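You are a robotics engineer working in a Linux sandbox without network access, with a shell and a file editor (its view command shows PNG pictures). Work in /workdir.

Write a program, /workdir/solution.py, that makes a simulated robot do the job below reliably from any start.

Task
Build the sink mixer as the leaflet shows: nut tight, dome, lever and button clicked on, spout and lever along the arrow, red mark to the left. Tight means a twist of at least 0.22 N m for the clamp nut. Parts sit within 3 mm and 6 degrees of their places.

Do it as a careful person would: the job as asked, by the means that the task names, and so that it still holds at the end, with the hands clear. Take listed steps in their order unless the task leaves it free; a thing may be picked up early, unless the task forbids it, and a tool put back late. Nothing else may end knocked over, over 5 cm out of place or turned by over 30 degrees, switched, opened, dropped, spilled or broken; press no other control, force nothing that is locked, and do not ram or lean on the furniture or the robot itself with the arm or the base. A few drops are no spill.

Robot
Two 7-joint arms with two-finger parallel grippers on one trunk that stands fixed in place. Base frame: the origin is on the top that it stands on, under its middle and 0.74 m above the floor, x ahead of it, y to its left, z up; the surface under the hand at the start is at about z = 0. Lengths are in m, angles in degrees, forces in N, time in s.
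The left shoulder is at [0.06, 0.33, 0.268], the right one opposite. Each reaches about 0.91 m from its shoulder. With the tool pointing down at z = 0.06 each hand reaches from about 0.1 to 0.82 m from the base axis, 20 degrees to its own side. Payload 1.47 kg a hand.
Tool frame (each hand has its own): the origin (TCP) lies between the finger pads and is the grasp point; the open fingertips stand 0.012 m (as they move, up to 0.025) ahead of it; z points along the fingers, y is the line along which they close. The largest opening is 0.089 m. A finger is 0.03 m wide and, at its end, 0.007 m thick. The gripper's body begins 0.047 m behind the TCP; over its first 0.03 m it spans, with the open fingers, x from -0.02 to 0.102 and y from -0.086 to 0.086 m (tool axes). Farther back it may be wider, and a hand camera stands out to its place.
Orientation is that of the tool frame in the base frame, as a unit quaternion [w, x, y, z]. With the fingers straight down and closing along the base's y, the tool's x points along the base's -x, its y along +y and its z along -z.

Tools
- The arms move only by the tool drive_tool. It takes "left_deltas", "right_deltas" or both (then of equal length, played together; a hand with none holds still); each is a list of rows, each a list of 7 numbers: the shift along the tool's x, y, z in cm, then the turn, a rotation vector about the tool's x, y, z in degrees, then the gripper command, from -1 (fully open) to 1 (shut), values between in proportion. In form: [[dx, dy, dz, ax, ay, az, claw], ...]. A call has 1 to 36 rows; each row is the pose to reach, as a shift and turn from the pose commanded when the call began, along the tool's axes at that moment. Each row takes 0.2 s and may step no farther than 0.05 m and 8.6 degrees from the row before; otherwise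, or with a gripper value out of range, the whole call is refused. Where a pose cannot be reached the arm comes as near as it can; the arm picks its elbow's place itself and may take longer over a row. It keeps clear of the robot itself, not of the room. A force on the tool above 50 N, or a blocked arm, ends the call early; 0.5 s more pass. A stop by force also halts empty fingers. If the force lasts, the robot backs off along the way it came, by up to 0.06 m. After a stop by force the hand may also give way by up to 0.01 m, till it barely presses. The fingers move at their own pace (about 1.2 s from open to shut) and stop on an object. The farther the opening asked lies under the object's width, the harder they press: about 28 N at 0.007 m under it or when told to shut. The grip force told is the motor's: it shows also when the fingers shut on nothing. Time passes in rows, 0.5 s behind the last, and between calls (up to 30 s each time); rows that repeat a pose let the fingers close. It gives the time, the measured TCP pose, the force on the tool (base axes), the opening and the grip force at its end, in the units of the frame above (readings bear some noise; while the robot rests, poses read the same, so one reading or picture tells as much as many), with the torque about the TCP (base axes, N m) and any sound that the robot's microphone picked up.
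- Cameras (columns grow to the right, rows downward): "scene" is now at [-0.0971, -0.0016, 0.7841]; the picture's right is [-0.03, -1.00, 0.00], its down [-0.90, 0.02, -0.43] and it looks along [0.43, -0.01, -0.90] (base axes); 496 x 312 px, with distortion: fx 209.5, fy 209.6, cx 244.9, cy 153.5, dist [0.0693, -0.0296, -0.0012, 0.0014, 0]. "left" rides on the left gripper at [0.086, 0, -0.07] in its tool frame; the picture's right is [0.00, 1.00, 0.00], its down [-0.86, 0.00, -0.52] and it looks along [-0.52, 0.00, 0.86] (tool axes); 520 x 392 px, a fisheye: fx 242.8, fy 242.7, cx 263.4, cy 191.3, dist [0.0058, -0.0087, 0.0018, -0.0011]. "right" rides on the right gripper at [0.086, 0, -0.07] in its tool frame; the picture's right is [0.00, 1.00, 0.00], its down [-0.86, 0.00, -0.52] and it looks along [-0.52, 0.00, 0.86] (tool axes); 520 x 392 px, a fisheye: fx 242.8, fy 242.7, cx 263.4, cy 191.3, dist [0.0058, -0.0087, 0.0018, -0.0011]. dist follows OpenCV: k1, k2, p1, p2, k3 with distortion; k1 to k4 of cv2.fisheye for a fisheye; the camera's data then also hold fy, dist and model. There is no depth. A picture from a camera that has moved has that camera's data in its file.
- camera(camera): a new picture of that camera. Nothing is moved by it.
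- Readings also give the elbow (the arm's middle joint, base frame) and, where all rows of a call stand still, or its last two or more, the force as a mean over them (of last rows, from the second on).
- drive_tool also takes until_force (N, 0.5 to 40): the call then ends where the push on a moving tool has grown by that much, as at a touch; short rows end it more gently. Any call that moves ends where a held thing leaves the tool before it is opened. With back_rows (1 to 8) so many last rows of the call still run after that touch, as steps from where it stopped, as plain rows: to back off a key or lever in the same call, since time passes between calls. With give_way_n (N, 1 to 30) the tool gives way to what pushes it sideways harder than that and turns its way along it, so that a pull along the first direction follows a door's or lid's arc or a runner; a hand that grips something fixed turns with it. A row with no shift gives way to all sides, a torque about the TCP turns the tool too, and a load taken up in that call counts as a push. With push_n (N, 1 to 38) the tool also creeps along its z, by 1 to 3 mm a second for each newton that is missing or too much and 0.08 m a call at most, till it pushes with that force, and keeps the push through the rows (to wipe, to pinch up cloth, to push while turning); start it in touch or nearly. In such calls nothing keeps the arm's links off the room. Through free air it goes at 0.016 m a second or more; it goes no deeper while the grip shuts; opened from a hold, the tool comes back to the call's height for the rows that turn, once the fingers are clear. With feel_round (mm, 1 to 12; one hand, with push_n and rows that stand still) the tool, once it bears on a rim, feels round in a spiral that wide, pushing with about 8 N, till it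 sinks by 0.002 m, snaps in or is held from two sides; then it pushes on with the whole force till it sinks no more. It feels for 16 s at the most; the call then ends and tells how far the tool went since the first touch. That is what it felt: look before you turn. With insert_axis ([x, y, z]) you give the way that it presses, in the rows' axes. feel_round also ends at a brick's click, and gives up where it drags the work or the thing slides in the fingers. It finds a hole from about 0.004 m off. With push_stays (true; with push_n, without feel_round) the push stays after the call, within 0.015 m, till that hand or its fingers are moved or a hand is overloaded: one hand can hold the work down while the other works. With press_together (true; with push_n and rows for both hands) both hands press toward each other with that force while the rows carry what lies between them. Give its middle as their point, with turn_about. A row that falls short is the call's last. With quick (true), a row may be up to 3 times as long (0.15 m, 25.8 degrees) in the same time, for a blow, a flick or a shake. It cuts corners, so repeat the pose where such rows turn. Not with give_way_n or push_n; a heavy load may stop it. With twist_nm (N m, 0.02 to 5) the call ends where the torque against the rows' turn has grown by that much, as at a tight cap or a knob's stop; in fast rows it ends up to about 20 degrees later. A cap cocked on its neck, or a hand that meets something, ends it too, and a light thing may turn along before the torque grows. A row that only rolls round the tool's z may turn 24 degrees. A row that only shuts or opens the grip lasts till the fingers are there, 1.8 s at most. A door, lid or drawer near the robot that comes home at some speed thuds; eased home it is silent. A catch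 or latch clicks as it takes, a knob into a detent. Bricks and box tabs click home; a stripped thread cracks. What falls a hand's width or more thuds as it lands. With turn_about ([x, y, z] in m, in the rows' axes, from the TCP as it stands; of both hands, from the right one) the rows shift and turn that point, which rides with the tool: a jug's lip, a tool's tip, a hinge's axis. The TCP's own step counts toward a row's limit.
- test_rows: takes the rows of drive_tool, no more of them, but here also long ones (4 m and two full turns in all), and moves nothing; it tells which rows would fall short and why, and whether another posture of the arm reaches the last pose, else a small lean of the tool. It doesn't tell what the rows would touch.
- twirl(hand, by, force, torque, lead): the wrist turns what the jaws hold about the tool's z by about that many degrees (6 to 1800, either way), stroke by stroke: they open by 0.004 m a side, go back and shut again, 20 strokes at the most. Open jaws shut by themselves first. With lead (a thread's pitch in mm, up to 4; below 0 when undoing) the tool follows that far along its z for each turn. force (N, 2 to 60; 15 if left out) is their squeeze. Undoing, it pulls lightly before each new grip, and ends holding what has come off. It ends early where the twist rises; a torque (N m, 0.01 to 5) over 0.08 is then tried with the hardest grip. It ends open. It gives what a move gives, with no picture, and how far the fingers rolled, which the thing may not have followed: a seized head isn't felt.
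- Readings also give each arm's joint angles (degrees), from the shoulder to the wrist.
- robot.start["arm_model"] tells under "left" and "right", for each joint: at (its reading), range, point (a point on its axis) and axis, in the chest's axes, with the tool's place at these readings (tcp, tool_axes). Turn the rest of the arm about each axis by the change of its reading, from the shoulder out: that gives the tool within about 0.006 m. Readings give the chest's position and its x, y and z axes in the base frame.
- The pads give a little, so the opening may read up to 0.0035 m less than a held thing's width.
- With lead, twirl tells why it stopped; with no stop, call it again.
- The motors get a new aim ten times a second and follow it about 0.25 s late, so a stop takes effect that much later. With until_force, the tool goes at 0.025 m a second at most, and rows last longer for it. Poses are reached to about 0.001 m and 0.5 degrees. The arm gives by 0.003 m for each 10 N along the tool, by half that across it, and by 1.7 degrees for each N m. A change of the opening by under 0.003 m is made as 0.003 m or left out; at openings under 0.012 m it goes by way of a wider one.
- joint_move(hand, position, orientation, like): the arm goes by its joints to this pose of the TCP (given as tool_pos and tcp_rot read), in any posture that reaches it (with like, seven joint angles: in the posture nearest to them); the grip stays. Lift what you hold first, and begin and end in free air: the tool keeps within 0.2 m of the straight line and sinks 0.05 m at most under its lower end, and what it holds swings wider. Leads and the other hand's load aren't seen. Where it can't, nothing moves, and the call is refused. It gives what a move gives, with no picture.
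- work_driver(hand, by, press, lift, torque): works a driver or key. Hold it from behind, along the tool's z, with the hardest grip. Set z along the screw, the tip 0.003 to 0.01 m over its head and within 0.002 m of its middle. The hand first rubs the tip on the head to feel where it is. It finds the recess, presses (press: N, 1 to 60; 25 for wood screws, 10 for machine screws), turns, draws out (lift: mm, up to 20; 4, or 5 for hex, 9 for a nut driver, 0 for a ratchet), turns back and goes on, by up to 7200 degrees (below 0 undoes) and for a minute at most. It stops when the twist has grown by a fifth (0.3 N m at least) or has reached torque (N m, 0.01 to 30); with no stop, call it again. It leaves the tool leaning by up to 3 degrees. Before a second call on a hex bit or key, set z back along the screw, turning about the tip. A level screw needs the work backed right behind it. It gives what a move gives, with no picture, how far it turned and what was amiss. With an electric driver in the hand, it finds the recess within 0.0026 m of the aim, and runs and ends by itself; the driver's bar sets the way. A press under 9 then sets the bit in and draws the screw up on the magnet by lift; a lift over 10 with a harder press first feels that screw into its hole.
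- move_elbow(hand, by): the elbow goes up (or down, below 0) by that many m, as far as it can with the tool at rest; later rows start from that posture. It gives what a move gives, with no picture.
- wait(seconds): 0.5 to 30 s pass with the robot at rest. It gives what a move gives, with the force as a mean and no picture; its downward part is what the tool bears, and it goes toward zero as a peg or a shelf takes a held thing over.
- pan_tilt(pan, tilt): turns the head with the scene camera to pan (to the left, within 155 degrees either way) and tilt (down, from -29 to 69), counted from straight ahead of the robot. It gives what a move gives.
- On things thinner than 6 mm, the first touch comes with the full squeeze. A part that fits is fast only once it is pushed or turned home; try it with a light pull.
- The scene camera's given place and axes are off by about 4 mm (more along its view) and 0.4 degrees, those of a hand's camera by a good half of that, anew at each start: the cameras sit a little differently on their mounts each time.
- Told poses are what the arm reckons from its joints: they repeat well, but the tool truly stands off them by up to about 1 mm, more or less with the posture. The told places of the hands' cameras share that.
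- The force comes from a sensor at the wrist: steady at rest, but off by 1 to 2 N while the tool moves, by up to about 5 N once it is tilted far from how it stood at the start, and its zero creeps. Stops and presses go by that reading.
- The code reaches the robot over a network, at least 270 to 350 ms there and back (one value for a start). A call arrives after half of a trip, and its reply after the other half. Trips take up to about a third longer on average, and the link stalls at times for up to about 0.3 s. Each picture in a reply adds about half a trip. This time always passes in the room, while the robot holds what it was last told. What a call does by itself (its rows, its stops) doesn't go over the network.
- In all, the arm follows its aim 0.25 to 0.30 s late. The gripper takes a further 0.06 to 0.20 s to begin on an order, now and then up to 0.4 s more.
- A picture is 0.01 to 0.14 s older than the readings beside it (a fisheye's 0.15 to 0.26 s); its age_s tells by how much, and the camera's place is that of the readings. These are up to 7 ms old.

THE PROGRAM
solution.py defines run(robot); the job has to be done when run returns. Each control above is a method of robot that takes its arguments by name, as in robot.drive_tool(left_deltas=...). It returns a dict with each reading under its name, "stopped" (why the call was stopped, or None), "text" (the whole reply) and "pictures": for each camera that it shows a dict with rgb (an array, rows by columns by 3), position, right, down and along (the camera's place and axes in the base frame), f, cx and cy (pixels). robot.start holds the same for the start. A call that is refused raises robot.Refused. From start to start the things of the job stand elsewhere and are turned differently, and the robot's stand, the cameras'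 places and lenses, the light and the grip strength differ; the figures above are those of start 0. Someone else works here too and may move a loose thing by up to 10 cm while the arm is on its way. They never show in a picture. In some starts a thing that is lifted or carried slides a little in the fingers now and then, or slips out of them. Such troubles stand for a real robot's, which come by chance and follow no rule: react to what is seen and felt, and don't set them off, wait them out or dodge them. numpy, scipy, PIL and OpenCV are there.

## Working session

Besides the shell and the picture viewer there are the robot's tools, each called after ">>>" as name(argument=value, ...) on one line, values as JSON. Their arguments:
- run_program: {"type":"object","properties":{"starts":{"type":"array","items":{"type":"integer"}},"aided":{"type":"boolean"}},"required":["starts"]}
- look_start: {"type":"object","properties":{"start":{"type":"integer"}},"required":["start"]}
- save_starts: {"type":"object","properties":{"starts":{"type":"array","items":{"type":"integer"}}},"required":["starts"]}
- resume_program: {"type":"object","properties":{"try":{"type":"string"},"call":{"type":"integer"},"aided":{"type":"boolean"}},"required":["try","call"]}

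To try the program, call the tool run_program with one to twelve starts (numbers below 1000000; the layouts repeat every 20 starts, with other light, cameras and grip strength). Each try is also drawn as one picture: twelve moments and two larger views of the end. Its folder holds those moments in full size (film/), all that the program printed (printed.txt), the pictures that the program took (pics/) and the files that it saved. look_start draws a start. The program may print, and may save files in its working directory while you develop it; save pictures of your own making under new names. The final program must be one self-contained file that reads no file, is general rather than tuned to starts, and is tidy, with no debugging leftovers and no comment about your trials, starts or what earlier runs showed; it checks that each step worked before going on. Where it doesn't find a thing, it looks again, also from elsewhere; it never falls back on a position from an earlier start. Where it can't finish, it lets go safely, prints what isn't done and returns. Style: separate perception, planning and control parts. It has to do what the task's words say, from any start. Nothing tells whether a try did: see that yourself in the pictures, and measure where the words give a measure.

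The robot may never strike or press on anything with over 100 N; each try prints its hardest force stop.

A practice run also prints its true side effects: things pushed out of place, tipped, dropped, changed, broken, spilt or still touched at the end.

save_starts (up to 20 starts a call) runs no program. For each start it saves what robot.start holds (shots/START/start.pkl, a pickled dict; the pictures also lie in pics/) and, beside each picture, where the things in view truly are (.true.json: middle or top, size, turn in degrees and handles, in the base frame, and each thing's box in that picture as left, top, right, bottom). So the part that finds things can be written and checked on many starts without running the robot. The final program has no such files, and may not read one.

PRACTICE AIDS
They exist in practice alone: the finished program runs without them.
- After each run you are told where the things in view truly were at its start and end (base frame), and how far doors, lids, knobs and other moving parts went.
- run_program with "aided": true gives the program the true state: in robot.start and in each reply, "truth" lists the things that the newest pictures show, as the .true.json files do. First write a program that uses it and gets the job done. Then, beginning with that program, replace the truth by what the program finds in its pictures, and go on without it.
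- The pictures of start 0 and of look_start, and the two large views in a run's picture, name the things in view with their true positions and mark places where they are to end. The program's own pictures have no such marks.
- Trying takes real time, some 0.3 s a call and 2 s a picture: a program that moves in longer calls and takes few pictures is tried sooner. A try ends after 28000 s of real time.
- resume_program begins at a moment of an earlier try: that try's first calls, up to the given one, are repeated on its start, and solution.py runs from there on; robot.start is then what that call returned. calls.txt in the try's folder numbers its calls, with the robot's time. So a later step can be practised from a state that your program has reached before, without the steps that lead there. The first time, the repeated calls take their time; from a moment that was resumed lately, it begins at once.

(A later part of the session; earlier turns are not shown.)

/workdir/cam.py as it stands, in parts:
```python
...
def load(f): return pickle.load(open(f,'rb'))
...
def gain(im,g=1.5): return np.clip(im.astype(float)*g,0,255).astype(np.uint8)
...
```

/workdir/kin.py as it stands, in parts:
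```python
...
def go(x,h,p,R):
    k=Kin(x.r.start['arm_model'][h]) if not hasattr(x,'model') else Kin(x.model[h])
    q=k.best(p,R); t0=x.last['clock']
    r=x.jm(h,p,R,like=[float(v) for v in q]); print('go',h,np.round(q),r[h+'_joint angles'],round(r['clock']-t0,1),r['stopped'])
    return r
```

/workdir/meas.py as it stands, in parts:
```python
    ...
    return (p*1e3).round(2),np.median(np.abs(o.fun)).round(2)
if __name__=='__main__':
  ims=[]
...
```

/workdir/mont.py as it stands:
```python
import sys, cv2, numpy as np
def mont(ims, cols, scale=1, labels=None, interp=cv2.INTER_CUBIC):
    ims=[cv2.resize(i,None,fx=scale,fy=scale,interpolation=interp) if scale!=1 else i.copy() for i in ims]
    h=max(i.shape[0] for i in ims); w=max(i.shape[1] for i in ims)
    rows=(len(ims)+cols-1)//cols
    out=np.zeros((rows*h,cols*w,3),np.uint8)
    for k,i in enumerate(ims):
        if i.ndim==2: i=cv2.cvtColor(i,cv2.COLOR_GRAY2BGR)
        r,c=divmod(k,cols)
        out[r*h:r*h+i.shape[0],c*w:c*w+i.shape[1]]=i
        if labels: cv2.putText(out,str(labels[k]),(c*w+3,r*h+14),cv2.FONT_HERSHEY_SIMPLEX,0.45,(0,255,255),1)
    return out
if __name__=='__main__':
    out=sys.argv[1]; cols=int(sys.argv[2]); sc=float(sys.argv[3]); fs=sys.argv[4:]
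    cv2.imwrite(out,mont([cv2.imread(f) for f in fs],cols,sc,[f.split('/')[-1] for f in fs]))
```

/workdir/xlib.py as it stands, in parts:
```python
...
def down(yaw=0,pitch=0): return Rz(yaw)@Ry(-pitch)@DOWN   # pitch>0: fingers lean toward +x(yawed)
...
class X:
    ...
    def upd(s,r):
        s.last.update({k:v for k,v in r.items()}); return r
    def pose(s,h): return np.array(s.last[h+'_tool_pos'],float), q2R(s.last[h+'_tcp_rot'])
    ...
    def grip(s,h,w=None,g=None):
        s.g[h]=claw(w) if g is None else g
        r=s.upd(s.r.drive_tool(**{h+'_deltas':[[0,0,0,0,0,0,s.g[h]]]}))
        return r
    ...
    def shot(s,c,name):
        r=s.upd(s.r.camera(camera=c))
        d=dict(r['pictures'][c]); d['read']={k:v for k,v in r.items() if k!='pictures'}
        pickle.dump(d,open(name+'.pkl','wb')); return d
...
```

View /workdir/v/m.png

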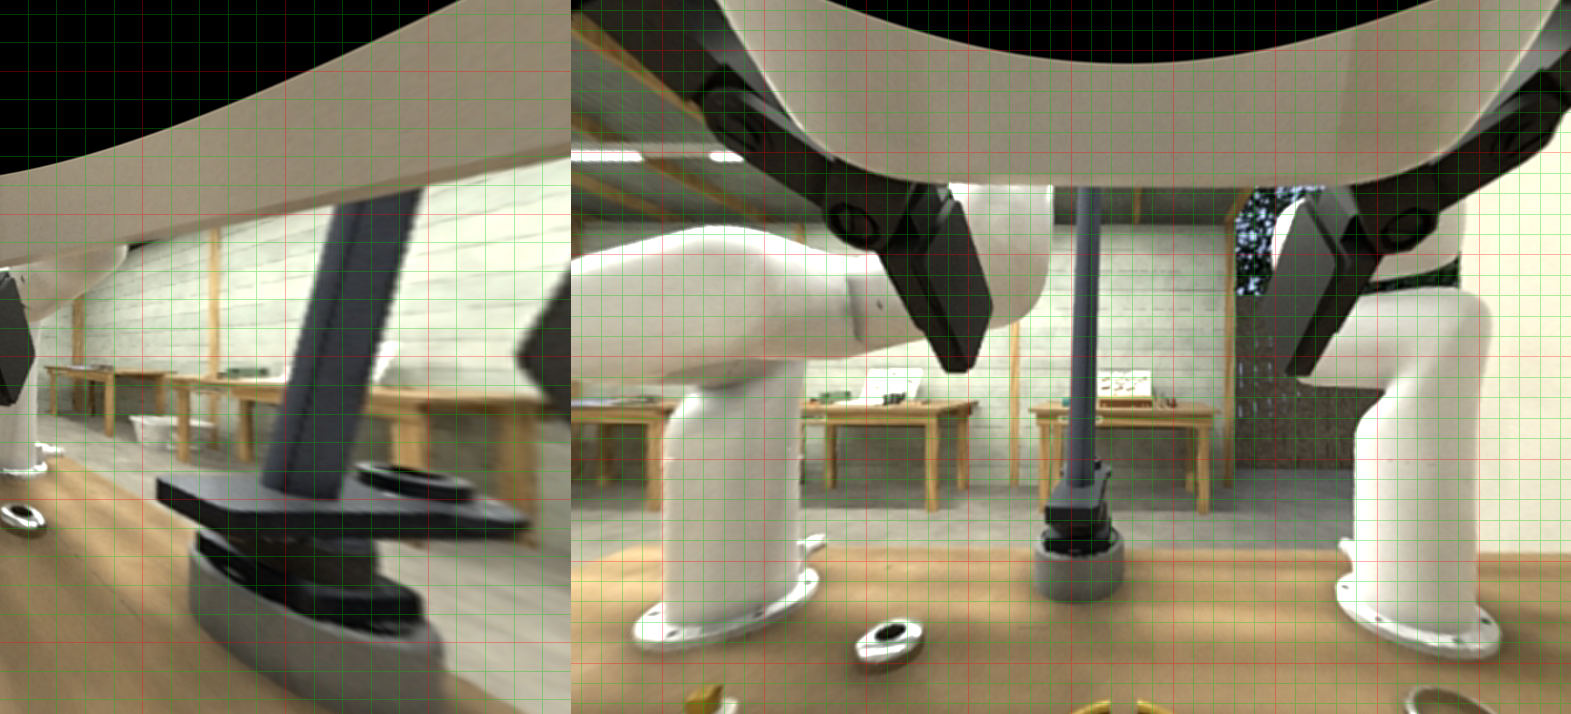

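View /workdir/v/m2.png

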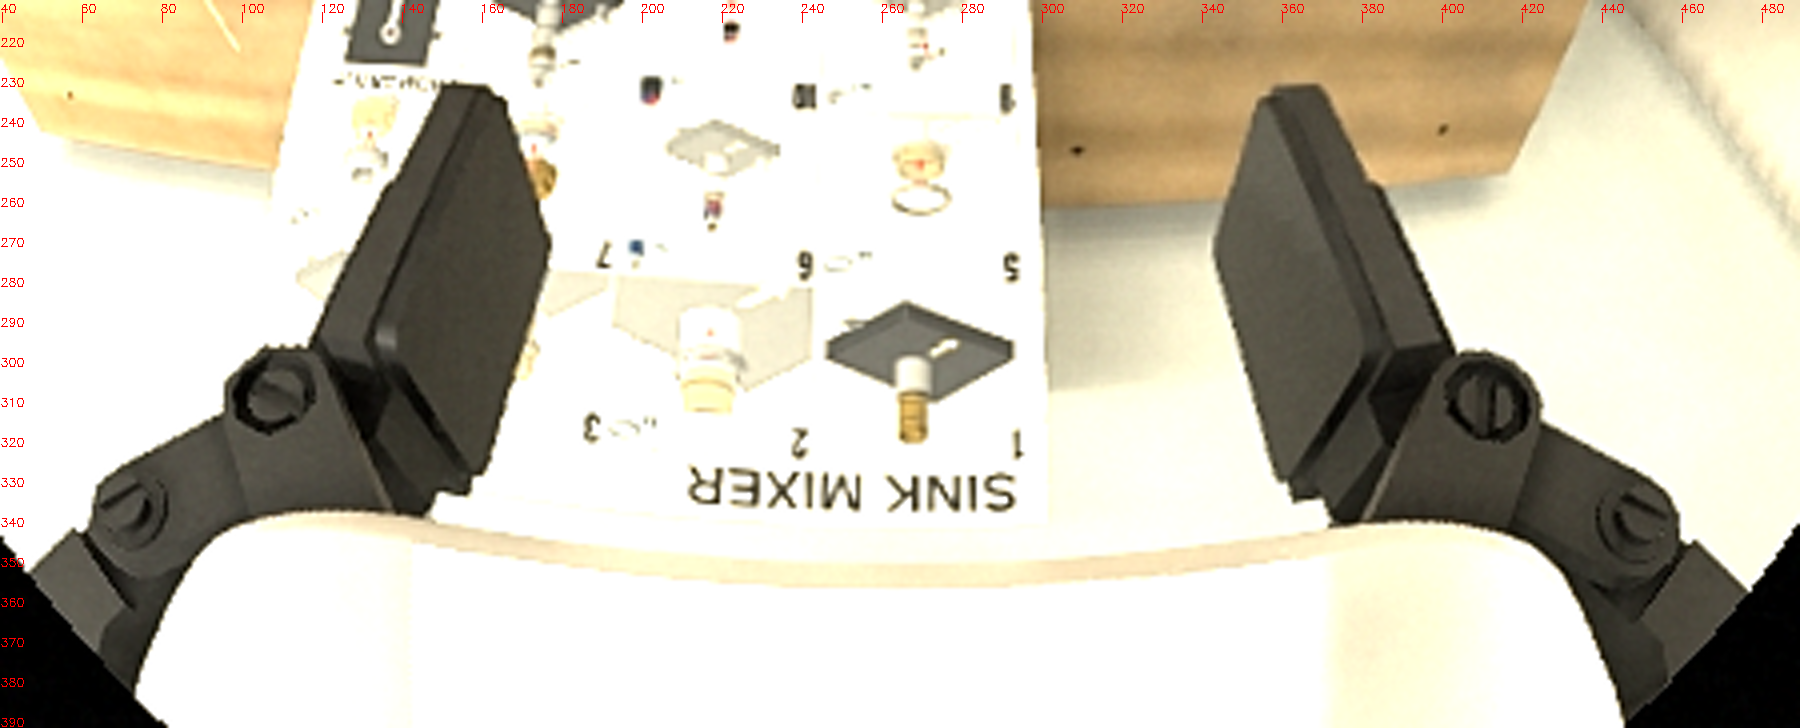

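```bash
cd /workdir; cat > exp.py <<'E'
from kin import *
import json
B=np.array([0.3597,0.0503]); BYAW=-0.5
def tip(w): return np.sqrt(0.055**2-(w/2-0.0089)**2)-0.0298
class E(X):
    def __init__(s,robot):
        super().__init__(robot); s.model=pickle.load(open('/workdir/shots/0/start.pkl','rb'))['arm_model']
        if 'left_tool_pos' not in s.last: s.upd(robot.wait(seconds=0.5))
    def show(s,h,tag=''):
        l=s.last; snd=[t for t in l['text'].split('\n') if ':' not in t or t.split(':')[0] not in KNOWN]
        print(tag,l['clock'],l[h+'_tool_pos'],'F',l[h+'_wrist_force'],'M',l[h+'_moment'],'w',l[h+'_width'],l[h+'_grip_force'],[t[:200] for t in snd if not t.startswith('stopped in row') and 'joints allow' not in t] or '')
    def move(s,h,p,R=None,g=None,step=0.04,astep=8,n=None,hold=0,**kw):
        for _ in range(5):
            rows=s.rows(h,p,R,g,step,astep,n)
            more=len(rows)>36
            rows=(rows+[rows[-1]]*hold)[:36]
            r=s.upd(s.r.drive_tool(**{h+'_deltas':rows},**kw))
            if r['stopped'] or not more: break
        return r
    def truth(s,name):
        r=s.r.camera(camera='scene')
        return [t for t in r['truth'] if t['name']==name]
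    def pick(s,h,xy,yaw,ztip,w,name,opening=0.014):
        z=ztip+tip(w)
        s.grip(h,min(w+opening,0.0887))
        go(s,h,[*xy,0.2],down(yaw))
        s.move(h,[*xy,z+0.03],down(yaw)); s.shot(h,name+'_pre')
        s.move(h,[*xy,z],down(yaw),step=0.01,hold=1); s.show(h,'down')
        s.grip(h,g=1); s.show(h,'grip'); s.shot(h,name+'_grip')
        s.move(h,[*xy,0.21],down(yaw)); s.show(h,'lifted'); s.shot(h,name+'_up')
    def fix(s,h,p,R):
        s.move(h,p,R,hold=1); s.move(h,p,R,hold=1)
    def still(s,h,n,**kw):
        return s.upd(s.r.drive_tool(**{h+'_deltas':[[0,0,0,0,0,0,s.g[h]]]*n},**kw))
KNOWN={'clock','chest position','chest axes','head pan, tilt'}|{h+'_'+k for h in('left','right') for k in 'tool_pos,tcp_rot,wrist_force,moment,width,grip_force,joint angles,elbow,mean force'.split(',')}
E
cat > solution.py <<'E'
import sys; sys.path.insert(0,'/workdir')
from exp import *
def run(robot):
    x=E(robot); h='left'
    go(x,'right',[0.35,-0.35,0.3],down(0))
    go(x,h,[0.25,0.22,0.25],down(180))
    c=x.truth('base ring')[0]['centre'][:2]
    x.pick(h,c,180,0.001,0.058,'base')
    go(x,h,[*B,0.21],down(90))
    x.fix(h,[*B,0.174],down(90)); x.show(h,'above'); x.shot(h,'base_above')
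    x.move(h,[*B,0.102],down(90),step=0.004,until_force=3); x.show(h,'in'); x.shot(h,'base_in')
    x.grip(h,0.07); x.show(h,'open'); x.shot(h,'base_open')
    x.move(h,[*B,0.2],down(90)); x.show(h,'up'); x.shot(h,'base_done')
    print(x.truth('base ring'))
    t=x.truth('slip ring')[0]
    x.pick(h,t['centre'][:2],t['yaw']+135,0.0185,0.0504,'slip')
    go(x,h,[*B,0.21],down(90))
    x.fix(h,[*B,0.174],down(90)); x.show(h,'above'); x.shot(h,'slip_above')
    x.move(h,[*B,0.102],down(90),step=0.003,until_force=3); x.show(h,'in'); x.shot(h,'slip_in')
    print(x.truth('slip ring'))
E
```

```text
(no output)
```

>>> run_program(starts=[0], aided=true)

```text
start 0: the program ran to its end; ended at 68 s after 40 calls; force stops 5, the hardest at 68 N; side effects: none; picture: runs/007_start0/film.png
truly, at the start (base frame, m): base ring middle [0.189, 0.269, 0.005], turned 114.0 degrees; slip ring middle [0.324, 0.41, 0.021], turned -75.0 degrees; swivel spout middle [0.495, 0.35, 0.021], turned -177.0 degrees; slip ring middle [0.347, 0.323, 0.021], turned -75.0 degrees; tap cartridge middle [0.241, -0.167, 0.033], turned -170.0 degrees; clamp nut middle [0.318, -0.307, 0.011], turned -8.0 degrees; dome cover middle [0.119, -0.143, 0.008], turned -8.0 degrees; tap lever middle [0.379, -0.15, 0.014], turned -106.0 degrees; index button middle [0.314, -0.24, 0.008], turned 18.0 degrees; mixer leaflet middle [0.662, 0.045, 0.133], turned -91.0 degrees; ring rest middle [0.335, 0.367, 0.012], turned -75.0 degrees
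truly, at the end (base frame, m): base ring middle [0.189, 0.269, 0.005], turned 114.0 degrees; slip ring middle [0.324, 0.41, 0.021], turned -75.0 degrees; swivel spout middle [0.495, 0.35, 0.021], turned -177.0 degrees; slip ring middle [0.347, 0.323, 0.021], turned -75.0 degrees; tap cartridge middle [0.241, -0.167, 0.033], turned -170.0 degrees; clamp nut middle [0.318, -0.307, 0.011], turned -8.0 degrees; dome cover middle [0.119, -0.143, 0.008], turned -8.0 degrees; tap lever middle [0.379, -0.15, 0.014], turned -106.0 degrees; index button middle [0.314, -0.24, 0.008], turned 18.0 degrees; mixer leaflet middle [0.662, 0.045, 0.133], turned -91.0 degrees; ring rest middle [0.335, 0.367, 0.012], turned -75.0 degrees
31. -54.  -1. 155.  -1.  80.  31.] [30.0, -54.3, 0.0, 154.6, 0.0, 79.7, 29.9] 4.4 None
go left [ 26. -79.  -0. 170.  -0.  89.  26.] [26.2, -78.9, -0.7, 170.0, -0.7, 88.9, 26.0] 1.7 None
down 18.5 [0.191, 0.2682, 0.0934] F [0.2, -0.3, 0.7] M [0.05, 0.03, 0.0] w 0.0719 0.0 ['left hand out of reach, approached as far as the arm can: row 1 (row 1: joint 2, 4 at its end (1 is at the shoulder); short by 0.007 m and 0.0 degrees)']
grip 20.6 [0.1909, 0.2682, 0.0934] F [0.2, -0.1, 0.8] M [0.02, 0.02, 0.0] w 0.0 20.6 
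lifted 22.7 [0.1882, 0.2684, 0.2096] F [0.0, -0.2, -0.1] M [0.04, 0.0, 0.0] w 0.0 20.7 
go left [ 43. -10.  -0. 131.  -0.  59. -47.] [43.9, -10.0, -0.8, 130.8, -0.3, 59.4, -46.7] 4.1 None
above 29.4 [0.359, 0.0504, 0.1743] F [-0.3, 0.4, 0.4] M [-0.06, -0.05, 0.0] w 0.0 20.6 
in 33.0 [0.3594, 0.0502, 0.14] F [-0.4, 0.4, 1.2] M [-0.04, -0.04, 0.0] w 0.0 20.1 
open 40.4 [0.3604, 0.0499, 0.1412] F [-0.5, -2.8, 3.2] M [0.05, -0.03, 0.05] w 0.0093 0.0 
up 42.3 [0.3602, 0.0499, 0.1416] F [1.0, -2.2, 0.7] M [0.04, 0.04, -0.01] w 0.0093 0.0 ['stops so far: 1, the hardest at 50 N']
[{'name': 'base ring', 'centre': [0.189, 0.269, 0.005], 'size': [0.058, 0.058, 0.01], 'yaw': 114.0, 'tilt': 0, 'foot_top_z': [0.0, 0.01]}]
go left [ -16.  -38.   -1.  155.   -0.   64. -136.] [43.0, -4.6, -0.2, 137.2, 0.4, 47.2, -49.7] 1.4 stopped (left hand): the force on the tool passed its limit at 61 N (the readings are from after the stop); the commanded pose is now the measured one
down 54.7 [0.3602, 0.0497, 0.1449] F [-0.2, -0.8, 1.9] M [-0.02, 0.04, 0.2] w 0.0104 0.1 ['stops so far: 4, the hardest at 68 N']
grip 56.0 [0.3601, 0.05, 0.1445] F [-0.1, 0.3, 0.9] M [-0.04, -0.01, 0.0] w 0.0 22.6 ['stops so far: 4, the hardest at 68 N']
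lifted 57.7 [0.3585, 0.0519, 0.1465] F [1.3, -2.5, -0.5] M [0.02, 0.02, -0.01] w 0.0 23.0 ['stops so far: 5, the hardest at 68 N']
go left [ 43. -10.  -0. 131.  -0.  59. -47.] [41.6, -10.3, 1.4, 131.2, 0.2, 58.9, -47.4] 2.2 None
above 62.5 [0.3599, 0.0503, 0.1745] F [0.4, 0.0, 0.5] M [0.0, 0.05, 0.01] w 0.0 22.6 ['stops so far: 5, the hardest at 68 N']
in 66.6 [0.3604, 0.0497, 0.1403] F [-0.5, 0.2, 1.2] M [0.01, -0.04, 0.01] w 0.0 22.5 ['stops so far: 5, the hardest at 68 N']
[{'name': 'slip ring', 'centre': [0.324, 0.41, 0.021], 'size': [0.05, 0.05, 0.005], 'yaw': -75.0, 'tilt': 0, 'foot_top_z': [0.018, 0.023]}, {'name': 'slip ring', 'centre': [0.347, 0.323, 0.021], 'size': [0.05, 0.05, 0.005], 'yaw': -75.0, 'tilt': 0, 'foot_top_z': [0.018, 0.023]}]
```

```bash
cd /workdir; cat > ik.py <<'E'
import numpy as np
from scipy.spatial.transform import Rotation
def rot(axis, degrees):
    a = np.radians(np.asarray(degrees, float)); c, s = np.cos(a), np.sin(a)
    i, j = {'x': (1, 2), 'y': (2, 0), 'z': (0, 1)}[axis]
    m = np.zeros(a.shape + (3, 3)); m[..., 3 - i - j, 3 - i - j] = 1
    m[..., i, i] = m[..., j, j] = c; m[..., j, i] = s; m[..., i, j] = -s
    return m
def wrap(d): return (np.asarray(d) + 180) % 360 - 180
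U=np.array([0.0525,0,0.293]); F=np.array([-0.0775,0,0.3425]); H=np.array([-0.076,0,0.2468])
LIM=np.array([[-175,175],[-116,118],[-175,175],[-3,181],[-175,175],[-95,178],[-175,175]])
def ik(h,p,R,step=5):
    s=1 if h=='right' else -1; S=np.array([0.06,-s*0.33,0.268])
    q7=np.tile(np.arange(-170,171,step),4).astype(float); n=len(q7)//4
    R6=R@rot('z',180-s*q7); sw=p-R6@H-S
    lu,lf=np.linalg.norm(U),np.linalg.norm(F)
    with np.errstate(invalid='ignore'):
        q4=np.degrees(np.arccos(((sw**2).sum(1)-lu**2-lf**2)/(2*lu*lf))+np.arctan2(U[0],U[2])-np.arctan2(F[0],F[2]))
        v=rot('y',-q4)@U+F; w=np.einsum('nji,nj->ni',R6,sw)
        a5=np.degrees(np.arcsin(-w[:,1]/v[:,0])); a5[2*n:]=180-a5[2*n:]
    q6=np.degrees(np.arctan2(v[:,0]*np.cos(np.radians(a5)),v[:,2])-np.arctan2(w[:,0],w[:,2]))
    R3=R6@rot('y',-q6)@rot('z',-a5)@rot('y',-q4)
    f=np.tile(np.repeat([1,-1],n),2)
    q2=f*np.degrees(np.arccos(np.clip(R3[:,2,2],-1,1)))
    a1=np.degrees(np.arctan2(f*R3[:,1,2],f*R3[:,0,2])); a3=np.degrees(np.arctan2(f*R3[:,2,1],-f*R3[:,2,0]))
    q=np.c_[wrap(s*a1),q2,wrap(s*a3),q4,wrap(s*a5),wrap(q6),q7]
    return q[np.all((q>LIM[:,0]+3)&(q<LIM[:,1]-3),1)]
if __name__=='__main__':
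    from kin import *
    m=pickle.load(open('shots/0/start.pkl','rb'))['arm_model']
    np.set_printoptions(linewidth=150,suppress=True)
    for h,p in [('left',[0.189,0.269,0.022]),('right',[0.188,-0.357,0.03])]:
        q=ik(h,np.array(p),down(90),15); pp,RR,P,A=Kin(m[h]).fk(q)
        print(np.abs(pp-p).max(),np.abs(RR-down(90)).max()); k=np.abs(q[:,2])<=90; print(np.c_[q.round(),P[:,3].round(2)][k])
E
python3 ik.py
```

```text
0.00012508624820051217 0.00021094880158184783
[[ 113.    -28.    -66.    172.    125.    -32.   -170.      0.15    0.42    0.54]
 [ 121.    -44.    -73.    176.    111.    -46.   -155.      0.2     0.47    0.49]
 [ -71.    -45.     74.    176.   -110.    -47.     25.      0.04    0.13    0.48]
 [ -63.    -28.     67.    172.   -125.    -32.     40.      0.05    0.2     0.54]
 [ -56.    -20.     63.    170.   -137.    -26.     55.      0.06    0.24    0.55]
 [ -48.    -14.     59.    168.   -148.    -23.     70.      0.06    0.27    0.56]
 [ -37.     -9.     53.    166.   -159.    -21.     85.      0.07    0.29    0.56]
 [ -17.     -6.     37.    165.   -169.    -20.    100.      0.08    0.3     0.56]
 [  66.     -6.    -36.    165.    170.    -20.    130.      0.09    0.33    0.56]
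 [  87.     -9.    -52.    166.    159.    -21.    145.      0.1     0.35    0.56]
 [  99.    -14.    -59.    167.    149.    -23.    160.      0.11    0.37    0.56]]
0.0002586170529216836 0.00016451129840443682
[[ -91.    -27.     57.    173.   -132.    -32.   -170.      0.11   -0.22    0.54]
 [ -81.    -20.     51.    171.   -144.    -27.   -155.      0.09   -0.26    0.55]
 [ -69.    -15.     44.    169.   -154.    -24.   -140.      0.08   -0.28    0.56]
 [ -52.    -11.     32.    168.   -164.    -23.   -125.      0.07   -0.3     0.56]
 [  27.    -11.    -31.    168.    165.    -23.    -80.      0.06   -0.36    0.56]
 [  44.    -15.    -43.    169.    155.    -24.    -65.      0.06   -0.38    0.56]
 [  56.    -20.    -51.    171.    144.    -26.    -50.      0.06   -0.41    0.56]
 [  66.    -27.    -57.    173.    133.    -31.    -35.      0.06   -0.44    0.54]
 [  76.    -38.    -63.    176.    121.    -40.    -20.      0.07   -0.5     0.51]]
```

```bash
cd /workdir; cat >> exp.py <<'E'
from ik import ik,wrap
def go(x,h,p,R,flip=False,verbose=False):
    q=ik(h,np.array(p,float),R,2)
    c=np.abs(q[:,2])*0.5+(np.abs(np.abs(q[:,4])-165) if flip else np.abs(q[:,4]))+np.maximum(np.abs(q[:,0]-30)-80,0)+2*np.maximum(np.abs(q[:,6])-150,0)
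    q=q[np.argmin(c)]; t0=x.last['clock']
    r=x.jm(h,p,R,like=[float(v) for v in q])
    if verbose or r['stopped'] or np.abs(q-r[h+'_joint angles']).max()>10: print('go',h,np.round(q),r[h+'_joint angles'],round(r['clock']-t0,1),r['stopped'])
    return r
E
cat > solution.py <<'E'
import sys; sys.path.insert(0,'/workdir')
from exp import *
def run(robot):
    x=E(robot)
    go(x,'right',[0.33,-0.48,0.3],down(-30),verbose=1)
    x.grip('left',0.02); x.grip('right',0.02)
    for h,p,yaw in [('left',[0.189,0.269],180),('left',[0.104,0.048],180),('left',[0.112,-0.02],180),('left',[0.075,0.162],180),('left',[0.14,0.33],180),('left',[0.33,0.48],30),('right',[0.188,-0.357],180),('right',[0.072,-0.2],200),('right',[0.072,-0.2],120)]:
        flip=np.hypot(p[0]-0.06,abs(p[1])-0.33)<0.24 and p[0]<0.3
        try:
            r=go(x,h,[*p,0.16],down(yaw),flip,1)
        except robot.Refused as e:
            print('refused',p,e); continue
        t=robot.test_rows(**{h+'_deltas':x.rows(h,[*p,0.045],down(yaw))}); print(t['text'][:300],list(t.keys()))
        r=x.move(h,[*p,0.045],down(yaw),step=0.02); x.show(h); print(r[h+'_joint angles'])
        x.move(h,[*p,0.25],down(yaw),step=0.04)
E
```

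```text
(no output)
```

>>> run_program(starts=[0], aided=true)

```text
start 0: the program ran to its end; ended at 51 s after 27 calls; force stops 0; side effects: none; picture: runs/008_start0/film.png
truly, at the start (base frame, m): base ring middle [0.189, 0.269, 0.005], turned 114.0 degrees; slip ring middle [0.324, 0.41, 0.021], turned -75.0 degrees; swivel spout middle [0.495, 0.35, 0.021], turned -177.0 degrees; slip ring middle [0.347, 0.323, 0.021], turned -75.0 degrees; tap cartridge middle [0.241, -0.167, 0.033], turned -170.0 degrees; clamp nut middle [0.318, -0.307, 0.011], turned -8.0 degrees; dome cover middle [0.119, -0.143, 0.008], turned -8.0 degrees; tap lever middle [0.379, -0.15, 0.014], turned -106.0 degrees; index button middle [0.314, -0.24, 0.008], turned 18.0 degrees; mixer leaflet middle [0.662, 0.045, 0.133], turned -91.0 degrees; ring rest middle [0.335, 0.367, 0.012], turned -75.0 degrees
truly, at the end (base frame, m): base ring middle [0.189, 0.269, 0.005], turned 114.0 degrees; slip ring middle [0.324, 0.41, 0.021], turned -75.0 degrees; swivel spout middle [0.495, 0.35, 0.021], turned -177.0 degrees; slip ring middle [0.347, 0.323, 0.021], turned -75.0 degrees; tap cartridge middle [0.241, -0.167, 0.033], turned -170.0 degrees; clamp nut middle [0.318, -0.307, 0.011], turned -8.0 degrees; dome cover middle [0.119, -0.143, 0.008], turned -8.0 degrees; tap lever middle [0.379, -0.15, 0.014], turned -106.0 degrees; index button middle [0.314, -0.24, 0.008], turned 18.0 degrees; ring rest middle [0.335, 0.367, 0.012], turned -75.0 degrees
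go right [  27.  -47.  -39.  134.  -27.   87. -150.] [26.7, -47.3, -38.7, 133.8, -27.5, 86.8, -150.4] 2.0 None
go left [  60.  -34.  -22.  158.  165.  -56. -130.] [61.8, -35.0, -22.8, 157.8, 164.5, -56.0, -128.4] 4.5 None
every row is in reach ['stopped', 'text', 'every row is in reach', 'truth', 'pictures']
 13.0 [0.1892, 0.2694, 0.0452] F [-0.3, 0.1, 0.6] M [-0.01, -0.04, 0.0] w 0.02 0.0 
[67.4, -13.3, -34.2, 165.0, 163.7, -27.1, -131.6]
go left [ 83. -33.  -2. 158.  -1.  54.  82.] [84.8, -32.7, -3.6, 158.1, -2.5, 54.6, 83.3] 6.0 None
every row is in reach ['stopped', 'text', 'every row is in reach', 'truth', 'pictures']
 23.9 [0.1035, 0.049, 0.0446] F [0.0, 0.3, 0.9] M [-0.04, -0.01, 0.01] w 0.02 0.0 
[83.6, -12.3, -2.8, 166.3, -1.2, 25.9, 81.6]
go left [ 83. -17.  -1. 146.  -1.  51.  82.] [83.3, -17.2, -1.8, 146.5, -0.7, 50.8, 82.2] 1.5 None
every row is in reach ['stopped', 'text', 'every row is in reach', 'truth', 'pictures']
 29.9 [0.1115, -0.0203, 0.0453] F [-0.1, 0.0, 0.8] M [0.01, -0.02, 0.0] w 0.02 0.0 
[81.8, 0.0, -0.2, 152.8, -0.1, 27.1, 81.8]
go left [  48.  -28.   26.  153. -165.  -54. -118.] [48.4, -28.4, 25.4, 153.2, -165.4, -53.7, -117.6] 5.0 None
every row is in reach ['stopped', 'text', 'every row is in reach', 'truth', 'pictures']
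 39.4 [0.0751, 0.1617, 0.0455] F [0.2, 0.4, 0.5] M [-0.06, 0.03, 0.01] w 0.02 0.1 
[43.4, -7.4, 37.0, 159.6, -170.0, -26.7, -108.6]
refused [0.14, 0.33] it found no way there; nothing moved
go left [  24.  -42.  -50.  152.  -35.   62. -150.] [23.2, -41.2, -49.9, 152.3, -34.7, 62.0, -150.5] 4.1 None
every row is in reach ['stopped', 'text', 'every row is in reach', 'truth', 'pictures']
 48.1 [0.3301, 0.4796, 0.0455] F [0.1, -0.1, 0.7] M [0.03, 0.02, 0.0] w 0.02 0.0 
[36.0, -19.6, -72.1, 159.6, -36.7, 32.2, -152.7]
refused [0.188, -0.357] it found no way there; nothing moved
refused [0.072, -0.2] it found no way there; nothing moved
refused [0.072, -0.2] it found no way there; nothing moved
```

```bash
cd /workdir; head -c 2000 runs/008_start0/printed.txt
```

```text
go right [  27.  -47.  -39.  134.  -27.   87. -150.] [26.7, -47.3, -38.7, 133.8, -27.5, 86.8, -150.4] 2.0 None
go left [  60.  -34.  -22.  158.  165.  -56. -130.] [61.8, -35.0, -22.8, 157.8, 164.5, -56.0, -128.4] 4.5 None
every row is in reach ['stopped', 'text', 'every row is in reach', 'truth', 'pictures']
 13.0 [0.1892, 0.2694, 0.0452] F [-0.3, 0.1, 0.6] M [-0.01, -0.04, 0.0] w 0.02 0.0 
[67.4, -13.3, -34.2, 165.0, 163.7, -27.1, -131.6]
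go left [ 83. -33.  -2. 158.  -1.  54.  82.] [84.8, -32.7, -3.6, 158.1, -2.5, 54.6, 83.3] 6.0 None
every row is in reach ['stopped', 'text', 'every row is in reach', 'truth', 'pictures']
 23.9 [0.1035, 0.049, 0.0446] F [0.0, 0.3, 0.9] M [-0.04, -0.01, 0.01] w 0.02 0.0 
[83.6, -12.3, -2.8, 166.3, -1.2, 25.9, 81.6]
go left [ 83. -17.  -1. 146.  -1.  51.  82.] [83.3, -17.2, -1.8, 146.5, -0.7, 50.8, 82.2] 1.5 None
every row is in reach ['stopped', 'text', 'every row is in reach', 'truth', 'pictures']
 29.9 [0.1115, -0.0203, 0.0453] F [-0.1, 0.0, 0.8] M [0.01, -0.02, 0.0] w 0.02 0.0 
[81.8, 0.0, -0.2, 152.8, -0.1, 27.1, 81.8]
go left [  48.  -28.   26.  153. -165.  -54. -118.] [48.4, -28.4, 25.4, 153.2, -165.4, -53.7, -117.6] 5.0 None
every row is in reach ['stopped', 'text', 'every row is in reach', 'truth', 'pictures']
 39.4 [0.0751, 0.1617, 0.0455] F [0.2, 0.4, 0.5] M [-0.06, 0.03, 0.01] w 0.02 0.1 
[43.4, -7.4, 37.0, 159.6, -170.0, -26.7, -108.6]
refused [0.14, 0.33] it found no way there; nothing moved
go left [  24.  -42.  -50.  152.  -35.   62. -150.] [23.2, -41.2, -49.9, 152.3, -34.7, 62.0, -150.5] 4.1 None
every row is in reach ['stopped', 'text', 'every row is in reach', 'truth', 'pictures']
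 48.1 [0.3301, 0.4796, 0.0455] F [0.1, -0.1, 0.7] M [0.03, 0.02, 0.0] w 0.02 0.0 
[36.0, -19.6, -72.1, 159.6, -36.7, 32.2, -152.7]
refused [0.188, -0.357] it found no way there; nothing moved
refused [0.072, -0.2] it found no way there; nothing moved
refused [0.072, -0.2] it found no way there; nothing moved
```

```bash
cd /workdir; cat > solution.py <<'E'
import sys; sys.path.insert(0,'/workdir')
from exp import *
def run(robot):
    x=E(robot); h='right'; S=np.array([0.06,-0.33])
    x.grip('right',0.066)
    for ang,yaw in [(-12,170),(-12,100),(-12,250),(85,260),(85,200)]:
        u=np.array([np.cos(np.radians(ang)),np.sin(np.radians(ang))])
        try:
            r=go(x,h,[*(S+u*0.2),0.2],down(yaw),True,1)
        except robot.Refused as e:
            print('refused',ang,yaw,e); continue
        for z in [0.16,0.10,0.05]:
            x.move(h,[*(S+u*0.17),z],down(yaw))
            r=x.move(h,[*(S+u*0.10),z],down(yaw),step=0.01)
            print(z,np.linalg.norm(x.pose(h)[0][:2]-S).round(3),x.pose(h)[0],r[h+'_joint angles'],[t[50:250] for t in r['text'].split('\n') if 'out of reach' in t])
        x.move(h,[*(S+u*0.2),0.2],down(yaw))
E
```

```text
(no output)
```

>>> run_program(starts=[8], aided=true)

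```text
start 8: the program ran to its end; ended at 47 s after 27 calls; force stops 0; side effects: none; picture: runs/009_start8/film.png
truly, at the start (base frame, m): base ring middle [0.157, -0.053, 0.005], turned 92.0 degrees; slip ring middle [0.283, 0.255, 0.021], turned -77.0 degrees; swivel spout middle [0.473, 0.3, 0.021], turned -72.0 degrees; slip ring middle [0.304, 0.168, 0.021], turned -77.0 degrees; tap cartridge middle [0.174, -0.163, 0.033], turned -35.0 degrees; clamp nut middle [0.238, -0.426, 0.011], turned 53.0 degrees; dome cover middle [0.214, -0.258, 0.008], turned 167.0 degrees; tap lever middle [0.39, -0.228, 0.014], turned -89.0 degrees; index button middle [0.246, -0.332, 0.008], turned 133.0 degrees; mixer leaflet middle [0.609, -0.05, 0.133], turned -90.0 degrees; ring rest middle [0.293, 0.211, 0.012], turned -77.0 degrees
truly, at the end (base frame, m): base ring middle [0.157, -0.053, 0.005], turned 92.0 degrees; slip ring middle [0.283, 0.255, 0.021], turned -77.0 degrees; swivel spout middle [0.473, 0.3, 0.021], turned -72.0 degrees; slip ring middle [0.304, 0.168, 0.021], turned -77.0 degrees; tap cartridge middle [0.174, -0.163, 0.033], turned -35.0 degrees; clamp nut middle [0.238, -0.426, 0.011], turned 53.0 degrees; dome cover middle [0.214, -0.258, 0.008], turned 167.0 degrees; tap lever middle [0.39, -0.228, 0.014], turned -89.0 degrees; index button middle [0.246, -0.332, 0.008], turned 133.0 degrees; mixer leaflet middle [0.609, -0.05, 0.133], turned -90.0 degrees; ring rest middle [0.293, 0.211, 0.012], turned -77.0 degrees
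go right [  44.  -31.  -39.  144.  159.  -63. -150.] [46.6, -32.2, -39.9, 144.5, 157.5, -63.0, -148.1] 4.9 None
0.16 0.134 [ 0.1907 -0.3582  0.1603] [43.5, -43.2, -31.4, 160.3, 155.7, -61.2, -138.1] ["arm can: row 5 (row 5: the arm would meet the robot's body; short by 0.008 m and 0.0 degrees)"]
0.1 0.123 [ 0.1798 -0.3557  0.0994] [42.9, -38.1, -34.5, 168.5, 151.8, -47.7, -135.7] ["arm can: row 6 (row 6: the arm would meet the robot's body; short by 0.006 m and 0.0 degrees)"]
0.05 0.13 [ 0.1867 -0.3569  0.0502] [47.8, -24.6, -42.8, 170.0, 148.2, -32.4, -134.7] ["arm can: row 5 (row 5: the arm would meet the robot's body; short by 0.003 m and 0.0 degrees)"]
go right [ 30. -26. -30. 143. 165. -60. -90.] [30.0, -26.1, -30.1, 143.4, 165.3, -60.3, -89.9] 2.2 None
0.16 0.133 [ 0.1899 -0.3581  0.1601] [26.3, -37.9, -22.7, 159.4, 163.6, -57.3, -83.0] ["arm can: row 5 (row 5: the arm would meet the robot's body; short by 0.007 m and 0.0 degrees)"]
0.1 0.144 [ 0.201  -0.3598  0.0994] [29.1, -26.3, -29.3, 162.7, 161.2, -42.3, -83.5] ["arm can: row 4 (row 4: the arm would meet the robot's body; short by 0.01 m and 0.0 degrees)"]
0.05 0.145 [ 0.2021 -0.3605  0.05  ] [32.7, -15.3, -35.4, 165.1, 161.3, -28.5, -85.3] ["arm can: row 4 (row 4: the arm would meet the robot's body; short by 0.01 m and 0.0 degrees)"]
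go right [ 30. -26. -30. 143. 165. -60. 120.] [27.6, -25.3, -28.6, 143.2, 166.4, -60.1, 118.3] 5.1 None
0.16 0.145 [ 0.2015 -0.3601  0.1597] [23.7, -34.0, -22.5, 157.2, 165.0, -55.7, 123.2] ["arm can: row 4 (row 4: the arm would meet the robot's body; short by 0.01 m and 0.0 degrees)"]
0.1 0.153 [ 0.21   -0.362   0.1002] [24.3, -23.6, -26.7, 161.1, 164.0, -41.0, 121.7] ["arm can: row 3 (row 3: the arm would meet the robot's body; short by 0.009 m and 0.0 degrees)"]
0.05 0.153 [ 0.21   -0.362   0.0499] [27.0, -11.8, -32.6, 162.7, 166.5, -28.0, 116.9] ["arm can: row 3 (row 3: the arm would meet the robot's body; short by 0.01 m and 0.0 degrees)"]
refused 85 260 it found no way there; nothing moved
refused 85 200 it found no way there; nothing moved
```

```bash
cd /workdir; cut -c1-330 runs/009_start8/printed.txt
```

```text
go right [  44.  -31.  -39.  144.  159.  -63. -150.] [46.6, -32.2, -39.9, 144.5, 157.5, -63.0, -148.1] 4.9 None
0.16 0.134 [ 0.1907 -0.3582  0.1603] [43.5, -43.2, -31.4, 160.3, 155.7, -61.2, -138.1] ["arm can: row 5 (row 5: the arm would meet the robot's body; short by 0.008 m and 0.0 degrees)"]
0.1 0.123 [ 0.1798 -0.3557  0.0994] [42.9, -38.1, -34.5, 168.5, 151.8, -47.7, -135.7] ["arm can: row 6 (row 6: the arm would meet the robot's body; short by 0.006 m and 0.0 degrees)"]
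0.05 0.13 [ 0.1867 -0.3569  0.0502] [47.8, -24.6, -42.8, 170.0, 148.2, -32.4, -134.7] ["arm can: row 5 (row 5: the arm would meet the robot's body; short by 0.003 m and 0.0 degrees)"]
go right [ 30. -26. -30. 143. 165. -60. -90.] [30.0, -26.1, -30.1, 143.4, 165.3, -60.3, -89.9] 2.2 None
0.16 0.133 [ 0.1899 -0.3581  0.1601] [26.3, -37.9, -22.7, 159.4, 163.6, -57.3, -83.0] ["arm can: row 5 (row 5: the arm would meet the robot's body; short by 0.007 m and 0.0 degrees)"]
0.1 0.144 [ 0.201  -0.3598  0.0994] [29.1, -26.3, -29.3, 162.7, 161.2, -42.3, -83.5] ["arm can: row 4 (row 4: the arm would meet the robot's body; short by 0.01 m and 0.0 degrees)"]
0.05 0.145 [ 0.2021 -0.3605  0.05  ] [32.7, -15.3, -35.4, 165.1, 161.3, -28.5, -85.3] ["arm can: row 4 (row 4: the arm would meet the robot's body; short by 0.01 m and 0.0 degrees)"]
go right [ 30. -26. -30. 143. 165. -60. 120.] [27.6, -25.3, -28.6, 143.2, 166.4, -60.1, 118.3] 5.1 None
0.16 0.145 [ 0.2015 -0.3601  0.1597] [23.7, -34.0, -22.5, 157.2, 165.0, -55.7, 123.2] ["arm can: row 4 (row 4: the arm would meet the robot's body; short by 0.01 m and 0.0 degrees)"]
0.1 0.153 [ 0.21   -0.362   0.1002] [24.3, -23.6, -26.7, 161.1, 164.0, -41.0, 121.7] ["arm can: row 3 (row 3: the arm would meet the robot's body; short by 0.009 m and 0.0 degrees)"]
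0.05 0.153 [ 0.21   -0.362   0.0499] [27.0, -11.8, -32.6, 162.7, 166.5, -28.0, 116.9] ["arm can: row 3 (row 3: the arm would meet the robot's body; short by 0.01 m and 0.0 degrees)"]
refused 85 260 it found no way there; nothing moved
refused 85 200 it found no way there; nothing moved
```

```bash
cd /workdir; python3 - <<'E'
s=open('exp.py').read()
s=s.replace("go(s,h,[*xy,0.2],down(yaw))","go(s,h,[*xy,0.2],down(yaw),flip=np.hypot(xy[0]-0.06,abs(xy[1])-0.33)<0.24)")
s=s.replace("s.show(h,'grip');","s.show(h,'grip'); assert s.last[h+'_width']>w-0.006;")
open('exp.py','w').write(s)
E
cat > solution.py <<'E'
import sys; sys.path.insert(0,'/workdir')
from exp import *
def run(robot):
    x=E(robot); h='left'
    go(x,'right',[0.35,-0.35,0.3],down(0))
    c=x.truth('base ring')[0]['centre'][:2]
    x.pick(h,c,150,0.001,0.058,'base')
    go(x,h,[*B,0.21],down(90))
    x.fix(h,[*B,0.174],down(90)); x.show(h,'above'); x.shot(h,'base_above')
    x.move(h,[*B,0.102],down(90),step=0.004,until_force=3); x.show(h,'in'); x.shot(h,'base_in')
    x.grip(h,0.07); x.show(h,'open'); x.shot(h,'base_open')
    x.move(h,[*B,0.2],down(90)); x.show(h,'up'); x.shot(h,'base_done')
    print(x.truth('base ring'))
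    t=x.truth('slip ring')[0]
    x.pick(h,t['centre'][:2],t['yaw']+135,0.0185,0.0504,'slip')
    go(x,h,[*B,0.21],down(90))
    x.fix(h,[*B,0.174],down(90)); x.show(h,'above'); x.shot(h,'slip_above')
    x.move(h,[*B,0.102],down(90),step=0.003,until_force=3); x.show(h,'in'); x.shot(h,'slip_in')
    print(x.truth('slip ring'))
E
```

```text
(no output)
```

>>> run_program(starts=[0], aided=true)

```text
start 0: the program crashed; ended at 9 s after 4 calls; force stops 0; side effects: none; picture: runs/010_start0/film.png
truly, at the start (base frame, m): base ring middle [0.189, 0.269, 0.005], turned 114.0 degrees; slip ring middle [0.324, 0.41, 0.021], turned -75.0 degrees; swivel spout middle [0.495, 0.35, 0.021], turned -177.0 degrees; slip ring middle [0.347, 0.323, 0.021], turned -75.0 degrees; tap cartridge middle [0.241, -0.167, 0.033], turned -170.0 degrees; clamp nut middle [0.318, -0.307, 0.011], turned -8.0 degrees; dome cover middle [0.119, -0.143, 0.008], turned -8.0 degrees; tap lever middle [0.379, -0.15, 0.014], turned -106.0 degrees; index button middle [0.314, -0.24, 0.008], turned 18.0 degrees; mixer leaflet middle [0.662, 0.045, 0.133], turned -91.0 degrees; ring rest middle [0.335, 0.367, 0.012], turned -75.0 degrees
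truly, at the end (base frame, m): base ring middle [0.189, 0.269, 0.005], turned 114.0 degrees; slip ring middle [0.324, 0.41, 0.021], turned -75.0 degrees; swivel spout middle [0.495, 0.35, 0.021], turned -177.0 degrees; slip ring middle [0.347, 0.323, 0.021], turned -75.0 degrees; tap cartridge middle [0.241, -0.167, 0.033], turned -170.0 degrees; clamp nut middle [0.318, -0.307, 0.011], turned -8.0 degrees; dome cover middle [0.119, -0.143, 0.008], turned -8.0 degrees; tap lever middle [0.379, -0.15, 0.014], turned -106.0 degrees; index button middle [0.314, -0.24, 0.008], turned 18.0 degrees; ring rest middle [0.335, 0.367, 0.012], turned -75.0 degrees; mixer leaflet middle [0.662, 0.045, 0.133], turned -91.0 degrees
Traceback (most recent call last):
  File "solution.py", line 7, in run
    x.pick(h,c,150,0.001,0.058,'base')
    ~~~~~~^^^^^^^^^^^^^^^^^^^^^^^^^^^^
  File "/workdir/exp.py", line 26, in pick
    go(s,h,[*xy,0.2],down(yaw),flip=np.hypot(xy[0]-0.06,abs(xy[1])-0.33)<0.24)
    ~~^^^^^^^^^^^^^^^^^^^^^^^^^^^^^^^^^^^^^^^^^^^^^^^^^^^^^^^^^^^^^^^^^^^^^^^^
  File "/workdir/exp.py", line 41, in go
    r=x.jm(h,p,R,like=[float(v) for v in q])
  File "/workdir/xlib.py", line 40, in jm
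    return s.upd(s.r.joint_move(hand=h,position=[float(v) for v in p],orientation=R2q(R),**kw))
                 ~~~~~~~~~~~~~~^^^^^^^^^^^^^^^^^^^^^^^^^^^^^^^^^^^^^^^^^^^^^^^^^^^^^^^^^^^^^^^
Refused: it found no way there; nothing moved
```

```bash
cd /workdir; cat > sh.py <<'E'
import sys,glob,os
from cam import *
from mont import mont
d=sorted(glob.glob(f'runs/{int(sys.argv[1]):03d}_*'))[0]
fs=sorted(glob.glob(d+'/*.pkl'),key=os.path.getmtime)
if len(sys.argv)>2: fs=[f for f in fs if any(k in os.path.basename(f) for k in sys.argv[2:])]
ims=[gain(load(f)['rgb'][120:350,133:393][::-1,::-1,::-1],1.3) for f in fs]
cv2.imwrite('v/m.png',mont(ims,min(len(ims),5),1.5,[os.path.basename(f) for f in fs]))
E
python3 sh.py 10; head -c 700 runs/010*/printed.txt
```

```text
Traceback (most recent call last):
  File "solution.py", line 7, in run
    x.pick(h,c,150,0.001,0.058,'base')
    ~~~~~~^^^^^^^^^^^^^^^^^^^^^^^^^^^^
  File "/workdir/exp.py", line 26, in pick
    go(s,h,[*xy,0.2],down(yaw),flip=np.hypot(xy[0]-0.06,abs(xy[1])-0.33)<0.24)
    ~~^^^^^^^^^^^^^^^^^^^^^^^^^^^^^^^^^^^^^^^^^^^^^^^^^^^^^^^^^^^^^^^^^^^^^^^^
  File "/workdir/exp.py", line 41, in go
    r=x.jm(h,p,R,like=[float(v) for v in q])
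  File "/workdir/xlib.py", line 40, in jm
    Traceback (most recent call last):
  File "/workdir/sh.py", line 8, in <module>
    cv2.imwrite('v/m.png',mont(ims,min(len(ims),5),1.5,[os.path.basename(f) for f in fs]))
                          ~~~~^^^^^^^^^^^^^^^^^^^^^^^^^^^^^^^^^^^^^^^^^^^^^^^^^^^^^^^^^^^
  File "/workdir/mont.py", line 4, in mont
    h=max(i.shape[0] for i in ims); w=max(i.shape[1] for i in ims)
ValueError: max() iterable argument is empty
```

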